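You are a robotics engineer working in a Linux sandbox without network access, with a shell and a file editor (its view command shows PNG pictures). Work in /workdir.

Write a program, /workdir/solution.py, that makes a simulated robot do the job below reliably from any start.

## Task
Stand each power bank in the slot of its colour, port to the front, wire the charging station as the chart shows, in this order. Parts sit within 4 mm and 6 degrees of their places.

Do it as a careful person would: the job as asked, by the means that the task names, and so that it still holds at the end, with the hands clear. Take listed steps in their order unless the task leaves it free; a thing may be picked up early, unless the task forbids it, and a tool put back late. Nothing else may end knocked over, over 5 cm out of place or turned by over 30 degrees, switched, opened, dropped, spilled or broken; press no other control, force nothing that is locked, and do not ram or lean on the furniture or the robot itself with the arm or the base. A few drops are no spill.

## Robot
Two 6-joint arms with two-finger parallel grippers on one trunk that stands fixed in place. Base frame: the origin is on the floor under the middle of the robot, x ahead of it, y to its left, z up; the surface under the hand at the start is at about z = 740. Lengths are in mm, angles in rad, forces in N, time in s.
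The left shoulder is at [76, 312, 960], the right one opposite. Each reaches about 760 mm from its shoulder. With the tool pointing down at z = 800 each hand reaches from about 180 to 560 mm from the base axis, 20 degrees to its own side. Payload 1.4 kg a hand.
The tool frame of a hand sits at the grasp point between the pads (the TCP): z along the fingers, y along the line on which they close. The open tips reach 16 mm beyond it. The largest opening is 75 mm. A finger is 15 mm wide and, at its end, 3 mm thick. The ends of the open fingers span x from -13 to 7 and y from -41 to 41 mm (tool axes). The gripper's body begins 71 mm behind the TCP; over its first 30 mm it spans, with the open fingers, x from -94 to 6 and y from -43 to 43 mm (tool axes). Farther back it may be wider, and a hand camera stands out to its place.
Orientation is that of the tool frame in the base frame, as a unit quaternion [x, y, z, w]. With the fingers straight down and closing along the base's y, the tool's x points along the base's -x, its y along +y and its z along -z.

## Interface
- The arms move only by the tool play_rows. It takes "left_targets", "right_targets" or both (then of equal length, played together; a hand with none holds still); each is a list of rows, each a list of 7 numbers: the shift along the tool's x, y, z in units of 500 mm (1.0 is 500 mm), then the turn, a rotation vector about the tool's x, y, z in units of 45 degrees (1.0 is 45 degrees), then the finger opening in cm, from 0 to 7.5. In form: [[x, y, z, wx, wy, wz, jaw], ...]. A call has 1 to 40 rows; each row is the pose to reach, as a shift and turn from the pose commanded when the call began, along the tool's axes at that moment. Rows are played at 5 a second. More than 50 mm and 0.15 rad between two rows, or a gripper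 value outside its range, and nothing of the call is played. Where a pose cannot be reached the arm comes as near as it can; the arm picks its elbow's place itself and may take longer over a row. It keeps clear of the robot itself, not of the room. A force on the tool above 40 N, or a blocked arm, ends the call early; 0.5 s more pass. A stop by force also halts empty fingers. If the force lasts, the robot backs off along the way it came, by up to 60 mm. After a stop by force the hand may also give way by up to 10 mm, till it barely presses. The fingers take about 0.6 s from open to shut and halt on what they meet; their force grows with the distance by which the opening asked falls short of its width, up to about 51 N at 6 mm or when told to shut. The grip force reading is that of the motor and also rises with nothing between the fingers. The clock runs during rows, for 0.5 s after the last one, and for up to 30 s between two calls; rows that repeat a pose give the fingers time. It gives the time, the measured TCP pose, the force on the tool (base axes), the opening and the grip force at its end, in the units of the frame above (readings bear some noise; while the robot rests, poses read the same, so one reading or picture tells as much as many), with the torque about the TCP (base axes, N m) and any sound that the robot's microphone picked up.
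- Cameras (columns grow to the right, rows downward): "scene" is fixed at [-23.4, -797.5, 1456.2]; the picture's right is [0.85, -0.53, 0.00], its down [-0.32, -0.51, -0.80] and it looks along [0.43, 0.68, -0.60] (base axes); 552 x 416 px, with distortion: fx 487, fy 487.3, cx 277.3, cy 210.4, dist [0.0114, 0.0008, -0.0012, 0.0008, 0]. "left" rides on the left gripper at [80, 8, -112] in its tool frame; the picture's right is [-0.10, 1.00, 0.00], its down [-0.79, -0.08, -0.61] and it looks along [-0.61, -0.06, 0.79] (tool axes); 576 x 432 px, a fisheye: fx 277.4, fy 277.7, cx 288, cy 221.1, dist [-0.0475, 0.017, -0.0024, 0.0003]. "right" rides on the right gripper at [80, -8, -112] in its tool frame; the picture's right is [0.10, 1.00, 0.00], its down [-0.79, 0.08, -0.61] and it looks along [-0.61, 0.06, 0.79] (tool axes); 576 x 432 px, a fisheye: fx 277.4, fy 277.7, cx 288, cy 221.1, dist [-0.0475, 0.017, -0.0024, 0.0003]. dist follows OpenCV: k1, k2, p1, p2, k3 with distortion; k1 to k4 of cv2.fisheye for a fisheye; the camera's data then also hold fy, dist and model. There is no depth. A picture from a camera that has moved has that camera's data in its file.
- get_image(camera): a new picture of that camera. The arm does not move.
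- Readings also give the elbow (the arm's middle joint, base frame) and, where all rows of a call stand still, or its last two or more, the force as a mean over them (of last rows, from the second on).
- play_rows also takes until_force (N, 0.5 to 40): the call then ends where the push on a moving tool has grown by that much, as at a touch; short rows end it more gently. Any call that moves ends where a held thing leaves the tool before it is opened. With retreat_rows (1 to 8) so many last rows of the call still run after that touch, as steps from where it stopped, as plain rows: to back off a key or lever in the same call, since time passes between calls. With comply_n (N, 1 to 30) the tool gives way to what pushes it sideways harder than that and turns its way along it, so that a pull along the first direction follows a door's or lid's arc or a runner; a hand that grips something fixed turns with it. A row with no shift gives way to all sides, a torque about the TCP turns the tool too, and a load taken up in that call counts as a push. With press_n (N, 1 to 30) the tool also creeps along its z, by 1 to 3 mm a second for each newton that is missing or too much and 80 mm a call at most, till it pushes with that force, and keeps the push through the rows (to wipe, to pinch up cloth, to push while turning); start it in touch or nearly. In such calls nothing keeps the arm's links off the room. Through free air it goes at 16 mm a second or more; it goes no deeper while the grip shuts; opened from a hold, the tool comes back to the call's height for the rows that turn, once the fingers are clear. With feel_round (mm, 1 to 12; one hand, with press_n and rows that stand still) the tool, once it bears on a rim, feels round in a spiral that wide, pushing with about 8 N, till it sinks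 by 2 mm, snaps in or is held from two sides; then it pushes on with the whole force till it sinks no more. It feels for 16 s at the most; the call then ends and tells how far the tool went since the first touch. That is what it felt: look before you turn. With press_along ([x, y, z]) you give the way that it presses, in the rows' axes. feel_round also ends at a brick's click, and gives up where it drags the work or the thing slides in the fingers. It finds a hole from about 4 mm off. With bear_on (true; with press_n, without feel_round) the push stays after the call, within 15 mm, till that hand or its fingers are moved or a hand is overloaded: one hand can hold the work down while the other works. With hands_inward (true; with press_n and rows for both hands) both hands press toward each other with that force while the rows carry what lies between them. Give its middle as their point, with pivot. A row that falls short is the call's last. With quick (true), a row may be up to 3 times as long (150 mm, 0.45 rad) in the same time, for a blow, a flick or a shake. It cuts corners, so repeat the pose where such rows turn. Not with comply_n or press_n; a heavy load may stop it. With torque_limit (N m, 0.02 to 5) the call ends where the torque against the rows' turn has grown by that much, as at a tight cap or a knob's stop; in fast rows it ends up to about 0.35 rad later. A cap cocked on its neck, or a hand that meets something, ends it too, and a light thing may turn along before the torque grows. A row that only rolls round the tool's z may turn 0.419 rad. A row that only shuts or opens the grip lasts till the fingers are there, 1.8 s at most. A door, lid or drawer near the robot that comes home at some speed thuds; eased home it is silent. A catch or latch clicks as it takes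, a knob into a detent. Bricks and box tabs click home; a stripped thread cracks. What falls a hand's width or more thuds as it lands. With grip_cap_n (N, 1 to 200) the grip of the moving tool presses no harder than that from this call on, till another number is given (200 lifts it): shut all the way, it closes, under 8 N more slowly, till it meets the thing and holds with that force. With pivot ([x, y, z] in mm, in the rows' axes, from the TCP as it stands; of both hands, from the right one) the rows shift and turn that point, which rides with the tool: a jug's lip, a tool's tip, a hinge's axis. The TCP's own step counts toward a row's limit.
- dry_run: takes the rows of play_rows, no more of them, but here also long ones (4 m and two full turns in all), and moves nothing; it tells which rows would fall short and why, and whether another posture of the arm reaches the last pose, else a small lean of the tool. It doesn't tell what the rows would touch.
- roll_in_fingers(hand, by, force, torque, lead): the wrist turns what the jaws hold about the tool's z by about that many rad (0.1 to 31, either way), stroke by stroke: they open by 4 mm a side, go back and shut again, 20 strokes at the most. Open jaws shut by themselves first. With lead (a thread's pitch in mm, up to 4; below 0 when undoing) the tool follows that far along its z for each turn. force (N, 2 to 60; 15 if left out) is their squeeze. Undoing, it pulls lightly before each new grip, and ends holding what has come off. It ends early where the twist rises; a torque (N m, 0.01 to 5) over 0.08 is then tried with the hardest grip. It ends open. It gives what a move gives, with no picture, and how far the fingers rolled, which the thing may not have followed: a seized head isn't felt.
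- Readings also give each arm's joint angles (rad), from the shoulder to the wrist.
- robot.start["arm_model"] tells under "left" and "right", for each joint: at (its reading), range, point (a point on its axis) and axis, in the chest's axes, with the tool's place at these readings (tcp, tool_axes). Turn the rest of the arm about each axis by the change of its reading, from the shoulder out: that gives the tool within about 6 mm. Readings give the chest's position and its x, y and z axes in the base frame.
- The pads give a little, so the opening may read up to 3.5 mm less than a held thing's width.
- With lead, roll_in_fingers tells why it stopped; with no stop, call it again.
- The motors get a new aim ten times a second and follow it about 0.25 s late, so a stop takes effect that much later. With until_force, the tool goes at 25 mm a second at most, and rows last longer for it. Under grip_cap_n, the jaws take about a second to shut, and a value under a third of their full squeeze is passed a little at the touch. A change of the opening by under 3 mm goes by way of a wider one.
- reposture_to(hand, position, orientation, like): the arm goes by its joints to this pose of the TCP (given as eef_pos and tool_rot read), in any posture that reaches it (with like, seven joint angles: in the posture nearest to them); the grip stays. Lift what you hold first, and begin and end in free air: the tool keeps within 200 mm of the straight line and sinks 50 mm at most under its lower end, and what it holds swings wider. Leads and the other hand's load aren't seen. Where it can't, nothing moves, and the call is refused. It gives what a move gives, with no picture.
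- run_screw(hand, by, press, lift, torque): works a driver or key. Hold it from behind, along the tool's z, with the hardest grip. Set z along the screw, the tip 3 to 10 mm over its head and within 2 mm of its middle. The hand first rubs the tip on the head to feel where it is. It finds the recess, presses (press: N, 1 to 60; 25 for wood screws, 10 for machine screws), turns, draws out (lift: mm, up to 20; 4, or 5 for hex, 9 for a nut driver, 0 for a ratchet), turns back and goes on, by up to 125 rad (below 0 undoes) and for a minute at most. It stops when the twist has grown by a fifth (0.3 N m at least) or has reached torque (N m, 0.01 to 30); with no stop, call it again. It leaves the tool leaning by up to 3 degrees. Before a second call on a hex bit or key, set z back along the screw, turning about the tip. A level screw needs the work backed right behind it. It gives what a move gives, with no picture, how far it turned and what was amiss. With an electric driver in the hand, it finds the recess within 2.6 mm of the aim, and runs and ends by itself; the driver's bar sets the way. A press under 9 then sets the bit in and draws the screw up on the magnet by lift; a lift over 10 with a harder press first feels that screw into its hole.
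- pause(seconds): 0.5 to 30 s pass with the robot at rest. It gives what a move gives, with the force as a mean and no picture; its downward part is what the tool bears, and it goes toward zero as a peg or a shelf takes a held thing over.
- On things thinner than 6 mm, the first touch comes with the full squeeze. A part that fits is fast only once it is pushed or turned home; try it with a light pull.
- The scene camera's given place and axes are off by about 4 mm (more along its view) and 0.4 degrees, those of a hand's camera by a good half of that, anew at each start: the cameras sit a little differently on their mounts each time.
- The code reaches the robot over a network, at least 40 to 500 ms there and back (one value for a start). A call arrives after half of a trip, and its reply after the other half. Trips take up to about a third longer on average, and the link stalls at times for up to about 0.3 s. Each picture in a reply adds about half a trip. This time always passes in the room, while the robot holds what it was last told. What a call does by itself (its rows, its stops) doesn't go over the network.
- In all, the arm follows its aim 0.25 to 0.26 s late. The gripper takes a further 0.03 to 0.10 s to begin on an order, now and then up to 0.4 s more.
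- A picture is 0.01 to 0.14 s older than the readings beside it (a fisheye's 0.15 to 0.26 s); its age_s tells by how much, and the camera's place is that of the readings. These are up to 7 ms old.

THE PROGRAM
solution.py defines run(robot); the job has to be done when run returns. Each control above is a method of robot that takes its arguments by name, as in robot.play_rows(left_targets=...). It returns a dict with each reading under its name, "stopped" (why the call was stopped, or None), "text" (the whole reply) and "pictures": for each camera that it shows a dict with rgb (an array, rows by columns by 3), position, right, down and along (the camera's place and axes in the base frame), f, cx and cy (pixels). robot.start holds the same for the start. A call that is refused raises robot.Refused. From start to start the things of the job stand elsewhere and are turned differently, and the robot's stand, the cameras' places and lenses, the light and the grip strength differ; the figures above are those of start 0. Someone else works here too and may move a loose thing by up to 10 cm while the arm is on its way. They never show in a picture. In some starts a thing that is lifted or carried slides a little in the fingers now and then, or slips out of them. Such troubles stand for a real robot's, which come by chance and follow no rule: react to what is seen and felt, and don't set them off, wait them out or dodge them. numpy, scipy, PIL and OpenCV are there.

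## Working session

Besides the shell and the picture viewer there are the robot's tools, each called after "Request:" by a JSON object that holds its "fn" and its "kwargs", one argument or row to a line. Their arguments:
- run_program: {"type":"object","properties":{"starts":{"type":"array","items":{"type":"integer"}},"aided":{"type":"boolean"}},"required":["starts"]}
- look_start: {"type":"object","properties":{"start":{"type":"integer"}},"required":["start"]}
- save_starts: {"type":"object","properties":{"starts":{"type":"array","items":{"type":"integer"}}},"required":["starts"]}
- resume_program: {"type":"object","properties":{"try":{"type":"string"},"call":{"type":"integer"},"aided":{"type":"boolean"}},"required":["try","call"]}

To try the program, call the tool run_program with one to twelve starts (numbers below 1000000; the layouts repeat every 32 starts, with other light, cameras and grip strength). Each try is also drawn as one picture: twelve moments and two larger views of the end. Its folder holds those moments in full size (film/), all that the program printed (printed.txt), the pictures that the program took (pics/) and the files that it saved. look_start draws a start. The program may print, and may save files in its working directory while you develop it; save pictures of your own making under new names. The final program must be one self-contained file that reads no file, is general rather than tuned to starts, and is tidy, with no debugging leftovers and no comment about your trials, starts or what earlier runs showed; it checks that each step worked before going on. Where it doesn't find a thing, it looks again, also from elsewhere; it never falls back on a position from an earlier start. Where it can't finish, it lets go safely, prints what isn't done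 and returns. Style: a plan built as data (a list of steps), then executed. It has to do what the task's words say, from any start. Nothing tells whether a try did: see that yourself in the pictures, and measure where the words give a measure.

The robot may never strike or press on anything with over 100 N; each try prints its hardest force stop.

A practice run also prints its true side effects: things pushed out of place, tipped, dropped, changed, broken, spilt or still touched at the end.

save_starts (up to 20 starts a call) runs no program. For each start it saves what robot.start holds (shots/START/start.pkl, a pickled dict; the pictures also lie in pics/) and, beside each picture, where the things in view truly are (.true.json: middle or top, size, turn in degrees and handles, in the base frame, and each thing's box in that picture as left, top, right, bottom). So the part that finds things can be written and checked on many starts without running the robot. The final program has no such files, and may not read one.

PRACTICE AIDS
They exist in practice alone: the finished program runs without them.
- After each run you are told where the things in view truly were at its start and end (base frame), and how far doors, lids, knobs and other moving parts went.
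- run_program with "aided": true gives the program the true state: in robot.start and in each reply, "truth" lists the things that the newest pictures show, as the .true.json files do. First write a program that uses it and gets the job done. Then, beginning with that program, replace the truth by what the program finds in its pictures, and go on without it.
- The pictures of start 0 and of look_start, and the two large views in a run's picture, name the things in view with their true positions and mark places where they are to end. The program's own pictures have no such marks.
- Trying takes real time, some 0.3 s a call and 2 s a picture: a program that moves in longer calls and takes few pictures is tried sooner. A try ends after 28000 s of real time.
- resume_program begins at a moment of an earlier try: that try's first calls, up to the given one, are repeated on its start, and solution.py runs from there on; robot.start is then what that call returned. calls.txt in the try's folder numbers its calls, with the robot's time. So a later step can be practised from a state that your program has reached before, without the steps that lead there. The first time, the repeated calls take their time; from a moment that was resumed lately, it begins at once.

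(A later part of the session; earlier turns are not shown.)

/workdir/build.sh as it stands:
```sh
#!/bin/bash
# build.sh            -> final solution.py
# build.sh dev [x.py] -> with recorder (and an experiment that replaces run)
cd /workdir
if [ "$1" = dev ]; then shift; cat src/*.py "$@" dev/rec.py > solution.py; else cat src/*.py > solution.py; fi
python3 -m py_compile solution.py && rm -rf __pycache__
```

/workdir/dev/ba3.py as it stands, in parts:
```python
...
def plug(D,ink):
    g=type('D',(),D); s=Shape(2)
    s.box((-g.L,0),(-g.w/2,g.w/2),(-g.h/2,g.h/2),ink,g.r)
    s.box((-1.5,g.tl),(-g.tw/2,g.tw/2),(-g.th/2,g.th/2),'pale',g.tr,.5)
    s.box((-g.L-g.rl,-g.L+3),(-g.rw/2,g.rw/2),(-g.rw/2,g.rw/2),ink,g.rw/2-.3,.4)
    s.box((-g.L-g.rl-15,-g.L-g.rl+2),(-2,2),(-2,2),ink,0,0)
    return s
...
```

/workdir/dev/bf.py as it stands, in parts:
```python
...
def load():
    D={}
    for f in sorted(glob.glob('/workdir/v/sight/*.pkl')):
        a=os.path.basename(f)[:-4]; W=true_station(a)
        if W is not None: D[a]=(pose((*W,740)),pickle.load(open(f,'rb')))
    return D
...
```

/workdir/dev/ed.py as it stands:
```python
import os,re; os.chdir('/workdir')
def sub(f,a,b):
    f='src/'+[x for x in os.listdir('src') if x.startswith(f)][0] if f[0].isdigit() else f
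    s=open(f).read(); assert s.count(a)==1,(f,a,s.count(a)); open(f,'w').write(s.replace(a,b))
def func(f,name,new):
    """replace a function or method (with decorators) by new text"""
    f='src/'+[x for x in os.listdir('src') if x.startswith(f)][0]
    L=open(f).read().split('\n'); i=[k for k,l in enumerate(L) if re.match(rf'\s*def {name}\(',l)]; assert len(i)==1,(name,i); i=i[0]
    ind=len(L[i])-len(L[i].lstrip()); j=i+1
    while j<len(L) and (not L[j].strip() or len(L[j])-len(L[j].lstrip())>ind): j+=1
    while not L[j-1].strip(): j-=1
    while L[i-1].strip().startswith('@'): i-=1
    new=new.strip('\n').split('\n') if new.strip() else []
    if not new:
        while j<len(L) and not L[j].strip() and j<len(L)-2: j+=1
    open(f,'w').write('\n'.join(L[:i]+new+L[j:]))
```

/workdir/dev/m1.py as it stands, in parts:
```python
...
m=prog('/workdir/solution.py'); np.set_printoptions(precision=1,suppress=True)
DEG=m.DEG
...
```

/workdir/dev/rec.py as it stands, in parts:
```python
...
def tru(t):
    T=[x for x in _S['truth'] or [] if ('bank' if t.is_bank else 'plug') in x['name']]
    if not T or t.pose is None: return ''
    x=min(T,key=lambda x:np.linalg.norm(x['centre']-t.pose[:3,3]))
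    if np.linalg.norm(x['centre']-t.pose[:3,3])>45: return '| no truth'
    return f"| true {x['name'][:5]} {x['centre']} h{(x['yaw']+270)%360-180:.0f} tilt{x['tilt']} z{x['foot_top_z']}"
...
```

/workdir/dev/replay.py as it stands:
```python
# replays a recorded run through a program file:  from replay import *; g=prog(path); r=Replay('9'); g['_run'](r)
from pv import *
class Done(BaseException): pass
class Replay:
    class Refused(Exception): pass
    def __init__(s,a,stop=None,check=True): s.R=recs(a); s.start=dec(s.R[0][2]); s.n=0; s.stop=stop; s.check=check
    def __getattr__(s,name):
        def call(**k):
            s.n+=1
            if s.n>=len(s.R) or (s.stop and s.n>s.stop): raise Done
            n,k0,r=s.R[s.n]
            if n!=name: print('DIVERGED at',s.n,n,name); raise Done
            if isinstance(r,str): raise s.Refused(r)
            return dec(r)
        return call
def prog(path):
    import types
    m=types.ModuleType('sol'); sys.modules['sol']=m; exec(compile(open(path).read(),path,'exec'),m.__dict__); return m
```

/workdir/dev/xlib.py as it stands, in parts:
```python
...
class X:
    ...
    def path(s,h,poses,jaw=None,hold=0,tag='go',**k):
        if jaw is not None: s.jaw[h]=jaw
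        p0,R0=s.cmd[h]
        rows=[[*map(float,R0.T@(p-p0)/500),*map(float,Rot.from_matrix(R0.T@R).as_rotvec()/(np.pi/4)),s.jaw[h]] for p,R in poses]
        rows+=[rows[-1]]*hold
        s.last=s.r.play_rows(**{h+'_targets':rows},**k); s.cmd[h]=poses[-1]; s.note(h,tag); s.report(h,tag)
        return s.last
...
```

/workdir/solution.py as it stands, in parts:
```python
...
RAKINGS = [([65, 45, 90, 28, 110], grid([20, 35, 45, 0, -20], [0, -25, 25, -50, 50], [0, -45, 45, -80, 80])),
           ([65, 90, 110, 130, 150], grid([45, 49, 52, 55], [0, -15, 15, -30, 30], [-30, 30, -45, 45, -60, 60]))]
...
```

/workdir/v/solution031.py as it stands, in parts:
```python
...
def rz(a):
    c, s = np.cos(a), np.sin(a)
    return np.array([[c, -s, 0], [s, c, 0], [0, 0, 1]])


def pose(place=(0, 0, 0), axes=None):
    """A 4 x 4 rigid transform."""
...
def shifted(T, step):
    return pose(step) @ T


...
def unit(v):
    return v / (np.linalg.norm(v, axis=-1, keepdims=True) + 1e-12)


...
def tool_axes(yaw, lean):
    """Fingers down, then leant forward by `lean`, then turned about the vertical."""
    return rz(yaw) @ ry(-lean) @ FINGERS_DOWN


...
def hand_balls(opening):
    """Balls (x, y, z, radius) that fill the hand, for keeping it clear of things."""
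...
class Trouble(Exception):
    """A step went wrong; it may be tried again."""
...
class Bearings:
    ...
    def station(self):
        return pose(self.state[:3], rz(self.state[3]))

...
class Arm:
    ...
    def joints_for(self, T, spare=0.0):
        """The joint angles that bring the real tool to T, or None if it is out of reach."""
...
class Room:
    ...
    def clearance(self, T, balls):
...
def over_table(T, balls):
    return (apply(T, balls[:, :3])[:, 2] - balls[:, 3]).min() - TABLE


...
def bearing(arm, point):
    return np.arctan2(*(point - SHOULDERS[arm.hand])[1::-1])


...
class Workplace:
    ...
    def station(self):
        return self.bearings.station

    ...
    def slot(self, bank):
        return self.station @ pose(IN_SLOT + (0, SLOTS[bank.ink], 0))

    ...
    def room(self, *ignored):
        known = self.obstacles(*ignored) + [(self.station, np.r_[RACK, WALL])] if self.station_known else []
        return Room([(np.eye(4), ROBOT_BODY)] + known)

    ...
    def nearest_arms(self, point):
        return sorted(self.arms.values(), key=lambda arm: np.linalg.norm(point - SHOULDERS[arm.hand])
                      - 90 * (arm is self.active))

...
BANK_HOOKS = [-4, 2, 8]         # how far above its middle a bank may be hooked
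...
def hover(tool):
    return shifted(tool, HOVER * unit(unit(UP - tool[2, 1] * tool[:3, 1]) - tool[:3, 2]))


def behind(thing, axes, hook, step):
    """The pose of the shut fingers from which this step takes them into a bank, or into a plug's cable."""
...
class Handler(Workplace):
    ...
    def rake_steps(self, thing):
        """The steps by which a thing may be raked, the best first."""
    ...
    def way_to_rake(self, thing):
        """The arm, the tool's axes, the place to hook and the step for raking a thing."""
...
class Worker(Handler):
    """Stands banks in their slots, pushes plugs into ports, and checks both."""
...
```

```bash
cd /workdir; for s in 279 151 215 183; do echo == $s; sed -n '15,160p' runs/033_start$s/log.txt | grep -v "look \[" | sed 's/black round plug//; s/| no truth//; s/p-\?0.0 r-\?0.0//' | cut -c1-150; done
```

```text
== 279
  18    49 found  [ 205.9 -265.     5.3] h80.0  257 turn -80 
  18    49 found  [ 244.4 -270.7    5.3] h79.7  289 turn -80 
  18    49 rake  right [  7.9  -4.6 -13.1] yaw-108 lean-7 roll34 hook 110 step [-138.   25.    0.]
  20    55 see_again True [ 210.4 -264.7    4.4] h81.1  fit 0.95/20 st False 
  20    55 lose  [ 128. -250.]
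  21    59   stroke miss [ 1.4  1.3 -0.3] F [-9.6, 3.0, 1.5]
  22    64   rub miss [ 0.9  2.4 -1.1] F [5.9, 0.0, -1.7]
  25    72 found  [ 195.3 -308.8    5.3] h32.2  304 turn -32 
  25    72 found  [ 184.3 -315.2    5.3] h-150.0  292 turn 150 
  27    76 see_again True [ 190.7 -309.6    5.6] h-149.3  fit 0.85/39 st False 
  31    83 found  [ 194.8 -308.3    5.3] h30.0  308 turn -30 
  33    86 rake  right [  5.4  -0.8 -15. ] yaw-88 lean-4 roll20 hook 110 step [-43.  72.   0.]
  35    94 see_again True [ 198.2 -308.9    1.9] h32.6  fit 0.98/51 st False 
  35    94 lose  [ 172. -266.]
  36    98   stroke miss [ 2.3 -2.5  5.5] F [-11.4, 4.0, 2.7]
  37   101   rub miss [  5.6 -10.4   5.5] F [6.0, -3.6, 0.2]
  40   110 found  [ 171.9 -300.4    5.3] h17.4  211 turn -17 
  44   118 see_again True [ 177.  -301.1    3.5] h17.8  fit 0.81/33 st False 
  46   122 found  [ 158.9 -291.6    5.3] h7.2  283 turn -7 
  48   126 rake  right [  5.4  -0.8 -15. ] yaw-88 lean-4 roll20 hook 90 step [ -58. -128.    0.]
  50   136 see_again True [ 175.3 -301.6    3.9] h16.5  fit 0.80/42 st True 
  50   136 lose  [ 141. -378.]
  51   140   stroke miss [-20.7  12.1  66.5] F [-22.3, 0.7, 25.5]
  52   145   rub miss [-0.1 22.6  2.3] F [-8.5, 7.8, 5.0]
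  61   163 found  [ 176.3 -301.4    5.2] h11.4  234 turn -11 
  63   167 rake  right [  8.8   2.6 -13.1] yaw-61 lean-7 roll34 hook 45 step [ -56. -128.    0.]
  65   177 TROUBLE in move : the right arm was held up
  65   177 recover
  68   183 found  [ 169.2 -302.9    5.2] h-170.7  223 turn 171 
  70   186 rake  right [  8.8   2.6 -13.1] yaw-61 lean-7 roll34 hook 45 step [ -57. -128.    0.]
  72   197 TROUBLE in move : the right arm was held up
  72   197 recover
  81   212 found  [ 177.  -301.8    5.2] h17.0  233 turn -17 
  83   216 rake  right [  5.4  -0.8 -15. ] yaw-88 lean-4 roll20 hook 90 step [ -56. -128.    0.]
  85   228 see_again True [ 175.4 -301.8    3.9] h16.5  fit 0.80/44 st True 
  85   228 lose  [ 142. -379.]
  86   231   stroke miss [-19.3  15.5  66.7] F [-22.7, 0.7, 25.4]
  87   237   rub miss [ 1.2 15.8  2.3] F [-8.7, 7.0, 5.4]
  96   254 found  [ 176.4 -301.2    5.2] h17.6  292 turn -18 
  96   254 found  [ 166.  -303.4    5.2] h-173.6  281 turn 174 
  98   259 see_again True [ 166.8 -303.7    4.5] h-164.9  fit 0.77/33 st False 
  98   259 close_on right  [ 678.1 -395.   745. ] yaw15 lean-40 roll7 open 25 cost 3.6
  99   263   stroke miss [ 4.8 -3.2  8.6] F [-9.9, 1.6, 3.2]
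 100   267   stroke miss [ 4.6 -3.9  9.2] F [-9.3, 1.8, 3.7]
 101   271   stroke miss [ 4.9 -3.   8.9] F [-10.6, 0.8, 3.2]
 102   273 NO GRIP
 104   277 found  [ 176.1 -301.1    5.2] h16.6  293 turn -17 
 106   281 rake  right [  8.8   2.6 -13.1] yaw-61 lean-7 roll34 hook 45 step [ -56. -128.    0.]
 108   290 see_again False [ 176.1 -301.1    5.2] h16.6  fit 0.23/10 st True 
 108   290 lose  [ 143. -378.]
 109   294   stroke miss [ 2.  -1.7  3.4] F [-9.5, 2.4, 3.1]
 110   299   rub miss [3.8 7.5 3.9] F [-6.2, 6.4, 3.5]
 113   305 found  [ 153.  -406.2    5.2] h-1.8  277 turn 2 
 113   305 found  [ 150.6 -423.4    5.2] h5.2  276 turn -5 
 115   309 see_again True [ 148.6 -408.1    6.7] h-0.2  fit 0.76/34 st False 
 117   313 found  [ 148.2 -425.9    5.2] h2.8  240 turn -3 
 117   313 found  [ 151.  -408.     5.2] h-2.5  233 turn 2 
 119   317 see_again True [ 153.1 -407.1    4.9] h-2.0  fit 0.82/33 st False 
 119   317 close_on right  [ 662.1 -498.5  743.6] yaw-2 lean-40 roll0 open 19 cost 1.8
 120   321   stroke miss [ 7.5 -4.1 12.9] F [-10.2, 2.1, 4.2]
 121   325   stroke miss [ 1.3 -1.6  2.1] F [-11.1, 4.1, 3.0]
 122   326   shut 9.6
 123   328 holding 9.6 hold [ 0.4  0.  -0.9] h0.0 p40.4 r-0.0
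 123   328 cpu 39
== 151
  18    47 found  [ 246.  -270.6    5.2] h80.6  296 turn -81 
  18    47 found  [ 207.2 -264.6    5.2] h75.7  268 turn -76 
  18    47 rake  right [  8.   -4.6 -13.1] yaw-108 lean-7 roll34 hook 110 step [-81.  21.   0.]
  20    54 see_again True [ 210.5 -264.7    3.9] h79.4  fit 0.93/21 st False 
  20    54 lose  [ 162. -252.]
  21    58   stroke miss [ 7.8 -2.1 11.1] F [-1.2, 0.8, 1.5]
  22    59 STOPPED stopped in row 2 (right hand): the force on the tool passed its limit at 40 N (the readings are from after the stop); the commanded
  24    60 TROUBLE in rub : stopped in row 2 (right hand): the force on the tool passed its limit at 40 N (the readings are from after the stop); the 
  24    60 recover
  27    66 found  [ 249.9 -271.3    5.2] h75.1  306 turn -75 
  27    66 found  [ 210.2 -265.3    5.2] h75.6  273 turn -76 
  27    66 rake  right [  8.   -4.6 -13.1] yaw-108 lean-7 roll34 hook 110 step [-81.  21.   0.]
  29    72 see_again True [ 212.1 -266.1    4.4] h79.0  fit 0.97/24 st False 
  29    72 lose  [ 163. -254.]
  30    76   stroke miss [1.5 0.2 1.3] F [-10.7, 3.5, 1.4]
  31    79   rub miss [3.  1.9 1.2] F [6.5, -0.6, -0.9]
  34    86 found  [ 233.3 -283.8    5.2] h47.4  352 turn -47 
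  34    86 found  [ 187.9 -270.6    3.4] h-118.9 p10.8 r-1.0 315 turn 119 
  34    86 TROUBLE in way_to_rake : no way to get at the 
  34    86 recover
  36    97 found  [ 233.8 -283.5    5.2] h44.2  303 turn -44 
  36    97 found  [ 186.3 -268.7    5.2] h-137.1  266 turn 137 
  36    97 TROUBLE in way_to_rake : no way to get at the 
  36    97 recover
  40   108 found  [ 234.  -283.9    5.2] h44.0  301 turn -44 
  42   111 rake  right [  8.    8.  -11.3] yaw45 lean-45 roll0 hook 110 step [-74.  39.   0.]
  44   119 see_again False [ 189.5 -268.3    5.2] h42.2  fit 1.00/14 st True 
  44   119 lose  [ 145. -245.]
  45   122   stroke miss [ 1.2 -2.1  1.7] F [-9.6, 2.5, 3.2]
  46   126   rub miss [ 5.3 -7.4  1.9] F [5.7, -3.5, 0.0]
  49   132 found  [ 178.1 -312.1    5.2] h18.7  272 turn -19 
  53   139 see_again True [ 180.2 -312.1    4.1] h20.0  fit 0.95/42 st False 
  53   139 close_on right  [ 689.3 -403.4  742.7] yaw5 lean-40 roll0 open 29 cost 1.8
  54   142   stroke miss [-1.8 -1.3  1.9] F [-12.6, 2.7, 3.3]
  55   144   shut 9.7
  56   146 holding 9.7 hold [ 0.6  0.  -0.5] h-0.0 p39.9 r0.0
  56   146 cpu 26
== 215
  18    49 found  [ 246.9 -269.8    5.2] h80.5  263 turn -81 
  18    49 found  [ 208.  -263.9    5.2] h75.8  232 turn -76 
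  18    49 rake  right [  8.   -4.6 -13.1] yaw-108 lean-7 roll34 hook 110 step [-81.  21.   0.]
  20    56 see_again False [ 208.  -263.9    5.2] h75.8  fit 0.55/14 st False 
  20    56 lose  [ 159. -252.]
  21    60   stroke miss [1.  1.2 0.7] F [-9.2, 3.3, 1.4]
  22    63   rub miss [2.2 2.4 0.8] F [6.4, -1.7, -0.7]
  27    75 found  [ 239.8 -278.7    5.2] h48.4  339 turn -48 
  29    79 rake  right [ 10.6   3.9 -11.3] yaw-15 lean-35 roll30 hook 110 step [-64.  54.   0.]
  31    86 see_again True [ 187.  -265.8    3.5] h49.7  fit 0.93/42 st False 
  31    86 lose  [ 148. -234.]
  32    89   stroke miss [ 1.9 -2.8  2.9] F [-7.7, 3.1, 2.6]
  33    93   rub miss [  5.5 -13.3   1.9] F [6.1, -3.7, -1.5]
  38   102 found  [ 239.5 -279.     5.2] h47.7  339 turn -48 
  38   102 found  [ 186.  -261.8    5.2] h-109.6  293 turn 110 
  38   102 TROUBLE in way_to_rake : no way to get at the 
  38   102 recover
  42   117 found  [ 239.5 -278.8    5.2] h48.6  349 turn -49 
  42   117 found  [ 186.  -261.4    5.2] h-111.0  304 turn 111 
  42   117 TROUBLE in way_to_rake : no way to get at the 
  42   117 recover
  44   130 found  [ 240.8 -278.6    5.2] h49.6  329 turn -50 
  44   130 found  [ 187.  -260.9    5.2] h54.9  293 turn -55 
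  44   130 rake  right [ 10.6   3.9 -11.3] yaw20 lean-45 roll0 hook 110 step [-135.   37.    0.]
  46   135 see_again True [ 187.7 -259.     5.2] h53.9  fit 0.94/38 st True 
  46   135 lose  [ 107. -237.]
  47   139   stroke miss [ 1.2 -1.9  2.2] F [-8.6, 3.0, 2.5]
  48   144   rub miss [ 5.3 -1.   3.1] F [6.0, -0.6, -0.4]
  51   150 found  [ 148.4 -321.3    5.2] h16.8  233 turn -17 
  55   156 see_again True [ 149.  -319.9    4.8] h16.4  fit 0.89/37 st False 
  55   156 close_on right  [ 658.7 -411.   745.4] yaw16 lean-40 roll7 open 25 cost 2.1
  56   160   stroke miss [ 0.4 -1.   2.3] F [-10.7, 1.3, 3.6]
  57   161   shut 9.8
  58   163 holding 9.8 hold [-3.2  0.  -1.1] h0.0 p40.5 r0.0
  58   163 cpu 32
== 183
  18    48 found  [ 207.8 -265.     5.1] h76.3  231 turn -76 
  18    48 found  [ 246.7 -270.9    5.1] h80.0  263 turn -80 
  18    48 rake  right [  8.   -4.6 -13.1] yaw-108 lean-7 roll34 hook 110 step [-82.  20.   0.]
  20    54 see_again False [ 207.8 -265.     5.1] h76.3  fit 0.26/8 st False 
  20    54 lose  [ 159. -253.]
  21    58   stroke miss [1.7 1.  0.1] F [-10.2, 4.2, 1.8]
  22    62   rub miss [1.4 2.1 0.1] F [6.3, -1.3, -0.4]
  27    73 found  [ 236.3 -282.7    5.1] h47.7  335 turn -48 
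  29    77 rake  right [  8.6   3.1 -13.1] yaw-58 lean-7 roll34 hook 90 step [-76.  35.   0.]
  31    86 see_again False [ 187.2 -269.3    5.1] h45.2  fit 0.00/0 st False 
  31    86 lose  [ 141. -248.]
  32    90   stroke miss [ 0.8 -2.4 -0.6] F [-10.6, 3.1, 2.1]
  33    93   rub miss [ 4.1 -9.3 -0.2] F [6.1, -3.2, -1.5]
  38   102 found  [ 176.3 -311.1    5.1] h22.6  232 turn -23 
  42   109 see_again True [ 178. -311.    3.] h22.0  fit 0.94/41 st False 
  42   109 close_on right  [ 687.3 -402.3  743.6] yaw7 lean-38 roll7 open 29 cost 3.6
  43   112   stroke miss [-6.2  0.7  1.8] F [-8.1, 0.7, 3.7]
  44   114   shut 9.9
  45   116 holding 9.9 hold [ 3.   0.  -3.4] h-0.0 p38.3 r0.0
  45   116 cpu 13
```

```bash
cd /workdir && ls runs/033_start279/film && python3 - <<'EOF'
import cv2,glob,numpy as np
fs=sorted(glob.glob('/workdir/runs/033_start279/film/*.png'))
ims=[cv2.resize(cv2.imread(f)[60:360,120:500],None,fx=1.3,fy=1.3,interpolation=cv2.INTER_CUBIC) for f in fs[3:12]]
for im,f in zip(ims,fs[3:12]): cv2.putText(im,f.split('/')[-1],(2,15),0,.5,(0,255,255))
cv2.imwrite('/workdir/v/a.png',np.vstack([np.hstack(ims[i:i+3]) for i in (0,3,6)]))
EOF
sed -n '/^def station_shape/,/^STATION/p' src/40_things.py
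```

```text
00_0s.png
01_21s.png
02_44s.png
03_64s.png
04_86s.png
05_110s.png
06_136s.png
07_167s.png
08_197s.png
09_243s.png
10_290s.png
11_328s.png
def station_shape(*banks):
    """The station, with banks (ink, y) in their slots.

    The origin is on the table under the hub's middle port; x points into the hub.
    """
    shape = Shape(6).box((0, 85), (-100, 100), (0, 65), "pale", 5, 0.3)
    for ink, y in HUB_PORTS.values():
        mouth = (6.8, 6.8) if ink == "dark" else (14, 6.2)
        shape.mark((0, y, 51.5), 30, 13.3, ink, pitch=3)
        shape.mark((0, y, PORT_HEIGHT), *mouth, "dark", ink == "dark", pitch=2)
    y = OTHER_PORTS["dock"]
    shape.box((0, 85), (y - 45, y + 45), (0, 65), "pale", 5, 0.3)
    shape.mark((0, y, 51.5), 30, 13.2, "yellow", pitch=3)
    shape.mark((0, y, PORT_HEIGHT), 10.3, 4.2, "dark", pitch=2)
    shape.box((25, 62), (y - 38, y + 38), (65, 82), "pale", weight=0)
    y = OTHER_PORTS["supply"]
    shape.box((0, 105), (y - 30, y + 30), (0, 65), "dark", 5, 0.5, 5)
    shape.box((105, 168), (y - 16, y + 18), (0, 12), "dark", weight=0)
    shape.box((-11.2, 106), (125.5, 274.5), (0, SLOT_FLOOR), "dark", 0, 0.3)
    shape.box((101.3, 106), (125.5, 274.5), (0, 34), "dark", weight=0)
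    for ink, y in SLOTS.items():
        for side in (-1, 1):
            shape.box((-0.8, 101.3), (y + side * 12.6, y + side * 15.9), (SLOT_FLOOR, 28.8), ink, 0, 0.4)
        shape.box((-7, -0.8), (y - 15.9, y + 15.9), (SLOT_FLOOR, 15), ink, 0, 0.7, 3)
    fixed = len(shape.boxes)
    for ink, y in banks:
        shape.box(*np.outer(BANK, [-0.5, 0.5]) + np.c_[IN_SLOT + (0, y, 0)], ink, 3, 0.3)
    shape.samples = shape.samples[(shape.samples[:, 15] < fixed) | (shape.samples[:, 2] > 38)]
    return shape


def bank_shape(ink):
    """The origin is the bank's middle; the port looks along -x."""
    return Shape(4).box(*np.outer(BANK, [-0.5, 0.5]), ink, 3)


def slotted_bank_shape(ink):
    """The part of a bank that shows above the walls of a slot."""
    shape = bank_shape(ink)
    shape.samples = shape.samples[shape.samples[:, 2] > 10]
    return shape


@functools.cache
def plug_shape(kind, ink):
    """The origin is the housing's middle; the tip points along x."""
    housing, tip = PLUGS[kind]
    half = housing[0] / 2
    shape = Shape(1.6).box(*np.outer(housing, [-0.5, 0.5]), ink, 2)
    shape.box((half - 1.5, half + tip[0]), *np.outer(tip[1:], [-0.5, 0.5]), "pale",
              2.6 if kind == "round" else 0.4, 0.3)
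    shape.box((-half - 10, -half + 3), (-3, 3), (-3, 3), ink, 2.7, 0.4)
    return shape.box((-half - 25, -half - 8), (-2, 2), (-2, 2), ink, weight=0)


@functools.cache
def plug_ends(kind, ink, held):
    """The edges of a plug that show in the fingers (shoulders and front) or in a port (shoulders and flanks)."""
    housing = np.array(PLUGS[kind][0])
    x, y, z = housing / 2 - 2
    shape = Shape(0.8 if held else 2).box(*np.outer(housing, [-0.5, 0.5]), ink, weight=0)
    for side, up in grid([-1, 1], [-1, 1]):
        shape.edge((-x, side * 3.4, up * z), (-x, side * (y + 0.7), up * z), (-1, 0, 0), (0, 0, up), 2, ink,
                   pitch=(y - 2.7) / 4)
        if held:
            shape.edge((x, 0, up * z), (x, side * 3, up * z), (1, 0, 0), (0, 0, up), 2, ink)
        else:
            shape.edge((-x, side * y, up * z), (-3, side * y, up * z), (0, side, 0), (0, 0, up), 2, ink)
    return shape


STATION = station_shape()
```

View /workdir/v/a.png

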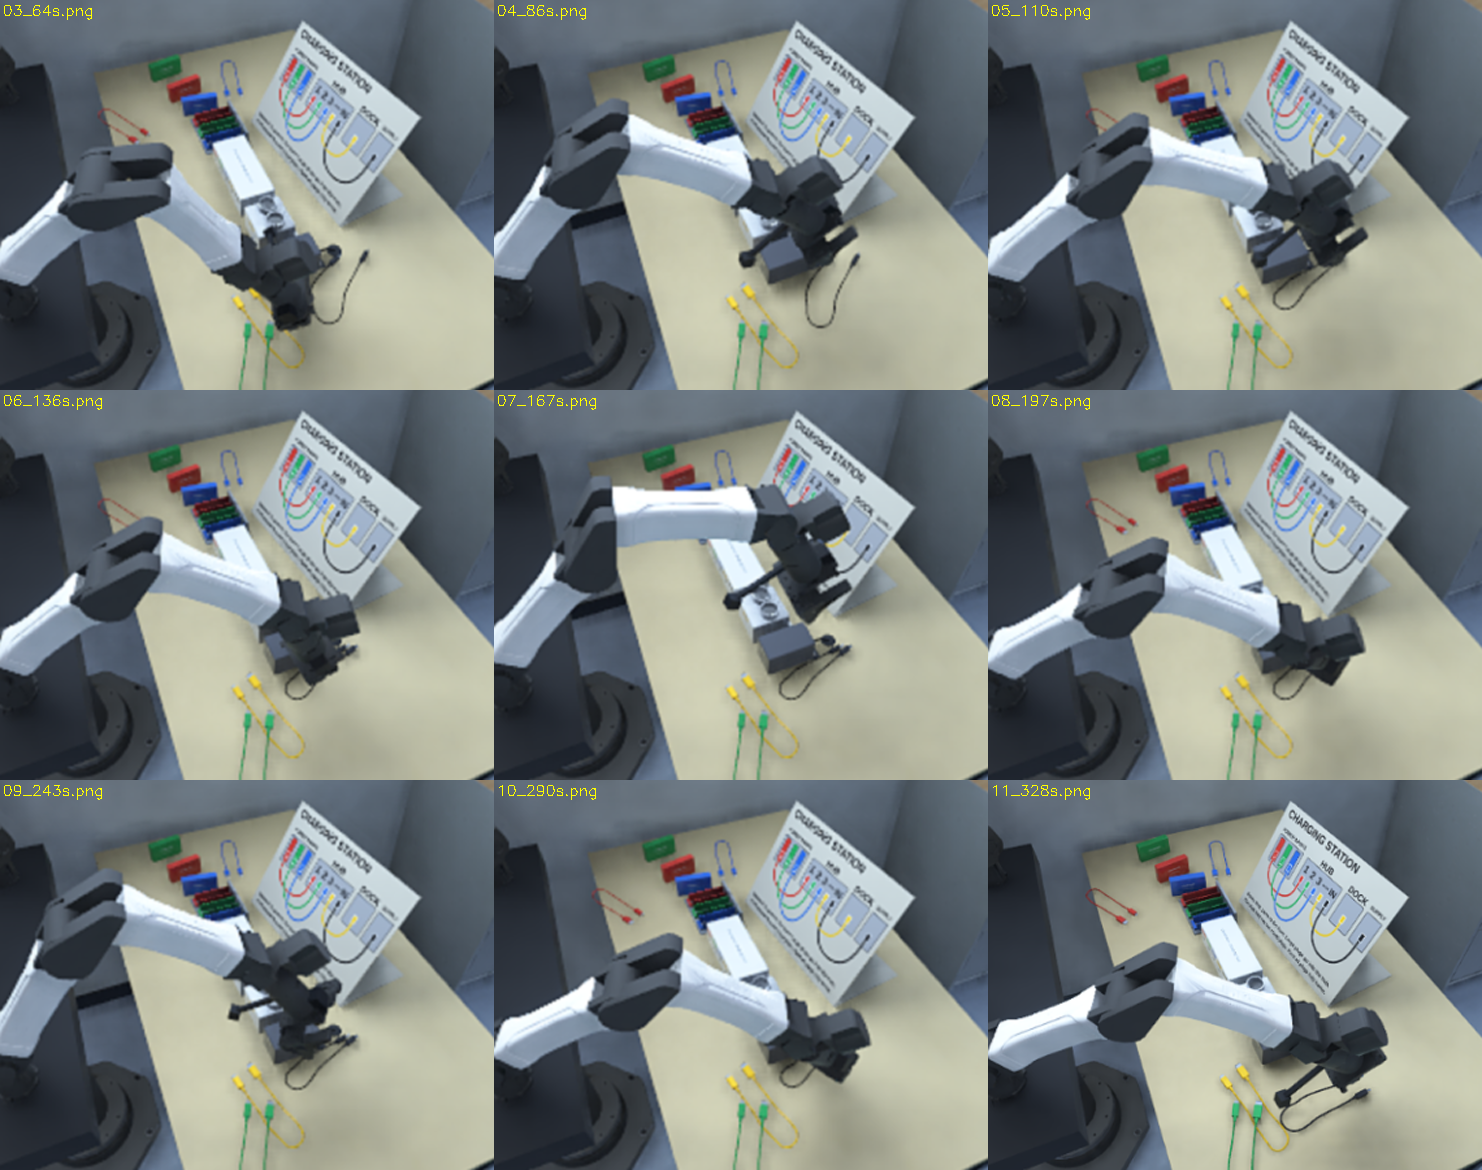

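```bash
cd /workdir && python3 - <<'EOF'
import sys; sys.path.insert(0,'/workdir/dev')
from ed import *
func('85','way_to_rake','''    def way_to_rake(self, thing):
        """The arm, the tool's axes, the place to hook and the step for raking a thing."""
        place, balls, before, after = thing.pose[:3, 3], hand_balls(0), self.room(), self.room(thing)
        for step, (hooks, stances) in itertools.product(self.rake_steps(thing), RAKINGS):
            hooks = BANK_HOOKS if thing.is_bank else np.roll(hooks, -((len(thing.tries) - 1) % 3))
            stances = sorted(stances, key=lambda stance: np.abs(stance - [20, 0, 0]).sum())
            for hook, arm, (lean, yaw, spin) in itertools.product(hooks, self.nearest_arms(place), stances):
                axes = tool_axes(bearing(arm, place) + yaw * DEG, lean * DEG) @ rz(spin * DEG)
                tool = behind(thing, axes, hook, step)
                poses = [shifted(tool, gone * step) for gone in np.linspace(0, 1, 8)]
                poses += [hover(poses[0]), hover(poses[-1])]
                if unit(step) @ axes[:, 2] < 0.1 and all(arm.joints_for(T, 3 * DEG) is not None for T in poses) \\
                        and over_table(tool, balls[balls[:, 3] > 0]) > 7 \\
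                        and min(before.clearance(T, balls) for T in (tool, hover(tool))) > 3 \\
                        and all(after.clearance(T, balls) > 5 for T in poses):
                    return arm, axes, hook, step
        raise Trouble(f"no way to get at the {thing}")
''')
EOF
./build.sh; cat > dev/m6.py <<'EOF'
from m1 import *
m0=prog('/workdir/v/solution031.py'); m=prog('/workdir/solution.py')
L=pickle.load(open('/workdir/dev/layouts.pkl','rb'))
def world(m,s,off):
    d=L[s]; w=m.Worker(r); w.station_known=w.surveyed=True; b=w.bearings
    for k in (7,22): b.state=b.state+b.covariance[:,k]/b.covariance[k,k]*off*DEG
    sx=460 if d['st'][0]<485 else 510; sy=round((d['st'][1]-10)/50)*50+10
    b.state[:4]=sx,sy,740,0; w.chart=m.pose((*d['chart'][:2],0),m.rz(np.clip(d['chart'][2],-5,20)*DEG))
    for bk in w.banks.values(): bk.pose=w.slot(bk); bk.placed=True
    return w,d
C=[(23,'dark',o,dx,h) for o,dx,h in ((-1.2,0,80),(-1.2,-4,76),(-1.2,-3,81),(0,-5,80),(-3,0,80),(-1.2,3,78))]+[(s,i,o,0,None) for s,i in ((4,'blue'),(6,'blue'),(7,'blue'),(13,'blue'),(13,'dark'),(16,'blue'),(16,'dark'),(18,'dark'),(19,'dark'),(20,'dark'),(21,'blue'),(28,'blue'),(29,'dark'),(30,'blue')) for o in (0,-4)]
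for s,ink,off,dx,hh in C[int(sys.argv[1])::2]:
    out=[]
    for mm in (m0,m):
        w,d=world(mm,s,off); vs=d['black'] if ink=='dark' else [d.get('blue large plug'),d.get('blue small plug')]
        for p,v,port in zip(w.leads[ink],vs,('hub IN','hub IN') if ink=='dark' else ('hub 3','blue bank')):
            p.port=port
            if v is not None: p.pose=w.station@m.pose((v[0]+dx,v[1],5),m.rz((hh or (v[3] if (v[3]>0)==(ink=='dark') else v[3]+180))*DEG))
        p=min([p for p in w.leads[ink] if p.pose is not None],key=lambda p:p.pose[0,3]); p.tries.append(p.pose[:3,3]); t=time.time()
        try: a,axes,hook,step=w.way_to_rake(p); out.append(f'{hook}/{np.arccos(-axes[2,2])/DEG:.0f} {step[:2].round()} ({time.time()-t:.0f}s)')
        except mm.Trouble: out.append('NONE')
    if s==23 or out[0].split('(')[0]!=out[1].split('(')[0]: print(s,ink,off,dx,*out,sep='  ',flush=True)
EOF
cd dev;  (timeout 100 python3 m6.py 0 > /tmp/a0 & timeout 100 python3 m6.py 1 > /tmp/a1; wait); sort -n /tmp/a0 /tmp/a1
```

```text
23  dark  -1.2  -3  90/45 [-120.  -72.] (1s)  90/45 [-120.  -72.] (3s)
23  dark  -1.2  -4  110/35 [-82.  20.] (2s)  90/49 [-136.   34.] (4s)
23  dark  -1.2  0  90/45 [-121.  -70.] (2s)  150/49 [-121.   70.] (4s)
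23  dark  -1.2  3  90/45 [-124.  -66.] (2s)  150/49 [-119.   74.] (4s)
23  dark  -3  0  NONE  150/52 [-73.  42.] (5s)
23  dark  0  -5  110/35 [-138.   24.] (1s)  110/35 [-138.   24.] (4s)
```

```bash
cd /workdir && python3 - <<'EOF'
import sys; sys.path.insert(0,'/workdir/dev')
from ed import *
func('85','way_to_rake','''    def way_to_rake(self, thing):
        """The arm, the tool's axes, the place to hook and the step for raking a thing.

        A cable that is hooked far back draws its plug along well only if the step leads away from that plug.
        """
        place, balls, before, after = thing.pose[:3, 3], hand_balls(0), self.room(), self.room(thing)
        ways = [(step, hook, stances) for hooks, stances in RAKINGS for step in self.rake_steps(thing)
                for hook in (BANK_HOOKS if thing.is_bank else np.roll(hooks, -((len(thing.tries) - 1) % 3)))]
        ways.sort(key=lambda way: way[1] > 65 and unit(way[0]) @ thing.pose[:3, 0] > -0.2)
        for step, hook, stances in ways:
            stances = sorted(stances, key=lambda stance: np.abs(stance - [20, 0, 0]).sum())
            for arm, (lean, yaw, spin) in itertools.product(self.nearest_arms(place), stances):
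                axes = tool_axes(bearing(arm, place) + yaw * DEG, lean * DEG) @ rz(spin * DEG)
                tool = behind(thing, axes, hook, step)
                poses = [shifted(tool, gone * step) for gone in np.linspace(0, 1, 8)]
                poses += [hover(poses[0]), hover(poses[-1])]
                if unit(step) @ axes[:, 2] < 0.1 and all(arm.joints_for(T, 3 * DEG) is not None for T in poses) \\
                        and over_table(tool, balls[balls[:, 3] > 0]) > 7 \\
                        and min(before.clearance(T, balls) for T in (tool, hover(tool))) > 3 \\
                        and all(after.clearance(T, balls) > 5 for T in poses):
                    return arm, axes, hook, step
        raise Trouble(f"no way to get at the {thing}")
''')
EOF
./build.sh; awk 'length>120' src/*.py; sed -i 's/(-3,0,80),(-1.2,3,78))/(-3,0,80),(-1.2,3,78),(-2,0,76),(-2,-3,76),(-1.2,-6,76),(-5,0,80))/' dev/m6.py; cd dev;  (timeout 100 python3 m6.py 0 > /tmp/a0 & timeout 100 python3 m6.py 1 > /tmp/a1; wait); sort -n /tmp/a0 /tmp/a1
```

```text
23  dark  -1.2  -3  90/45 [-120.  -72.] (1s)  90/45 [-120.  -72.] (1s)
23  dark  -1.2  -4  110/35 [-82.  20.] (1s)  110/45 [-126.  -61.] (2s)
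23  dark  -1.2  -6  110/35 [-82.  20.] (2s)  110/45 [-126.  -61.] (2s)
23  dark  -1.2  0  90/45 [-121.  -70.] (2s)  90/45 [-121.  -70.] (1s)
23  dark  -1.2  3  90/45 [-124.  -66.] (2s)  90/45 [-124.  -66.] (1s)
23  dark  -2  -3  110/35 [-82.  20.] (1s)  110/45 [-126.  -61.] (1s)
23  dark  -2  0  110/35 [-82.  20.] (1s)  110/45 [-126.  -61.] (1s)
23  dark  -3  0  NONE  110/45 [-121.  -70.] (4s)
23  dark  -5  0  NONE  110/49 [-121.  -70.] (3s)
23  dark  0  -5  110/35 [-138.   24.] (1s)  90/45 [-121.  -70.] (1s)
```

```bash
cd /workdir && ./build.sh && mkdir -p v/src034 && cp src/* v/src034/ && cp solution.py v/solution034.py && grep -c "_Rec\|pickle\|open(" solution.py; tail -12 solution.py
```

```text
0
            worker.recover()


def run(robot):
    worker = Worker(robot)
    carry_out(worker, PLAN)
    worker.park()
    for thing in worker.things():
        if not thing.placed:
            print(f"Not done: the {thing} is not in its place.")
    if not worker.inspected:
        print("Not done: the plugs weren't all seen to be fully home.")
```

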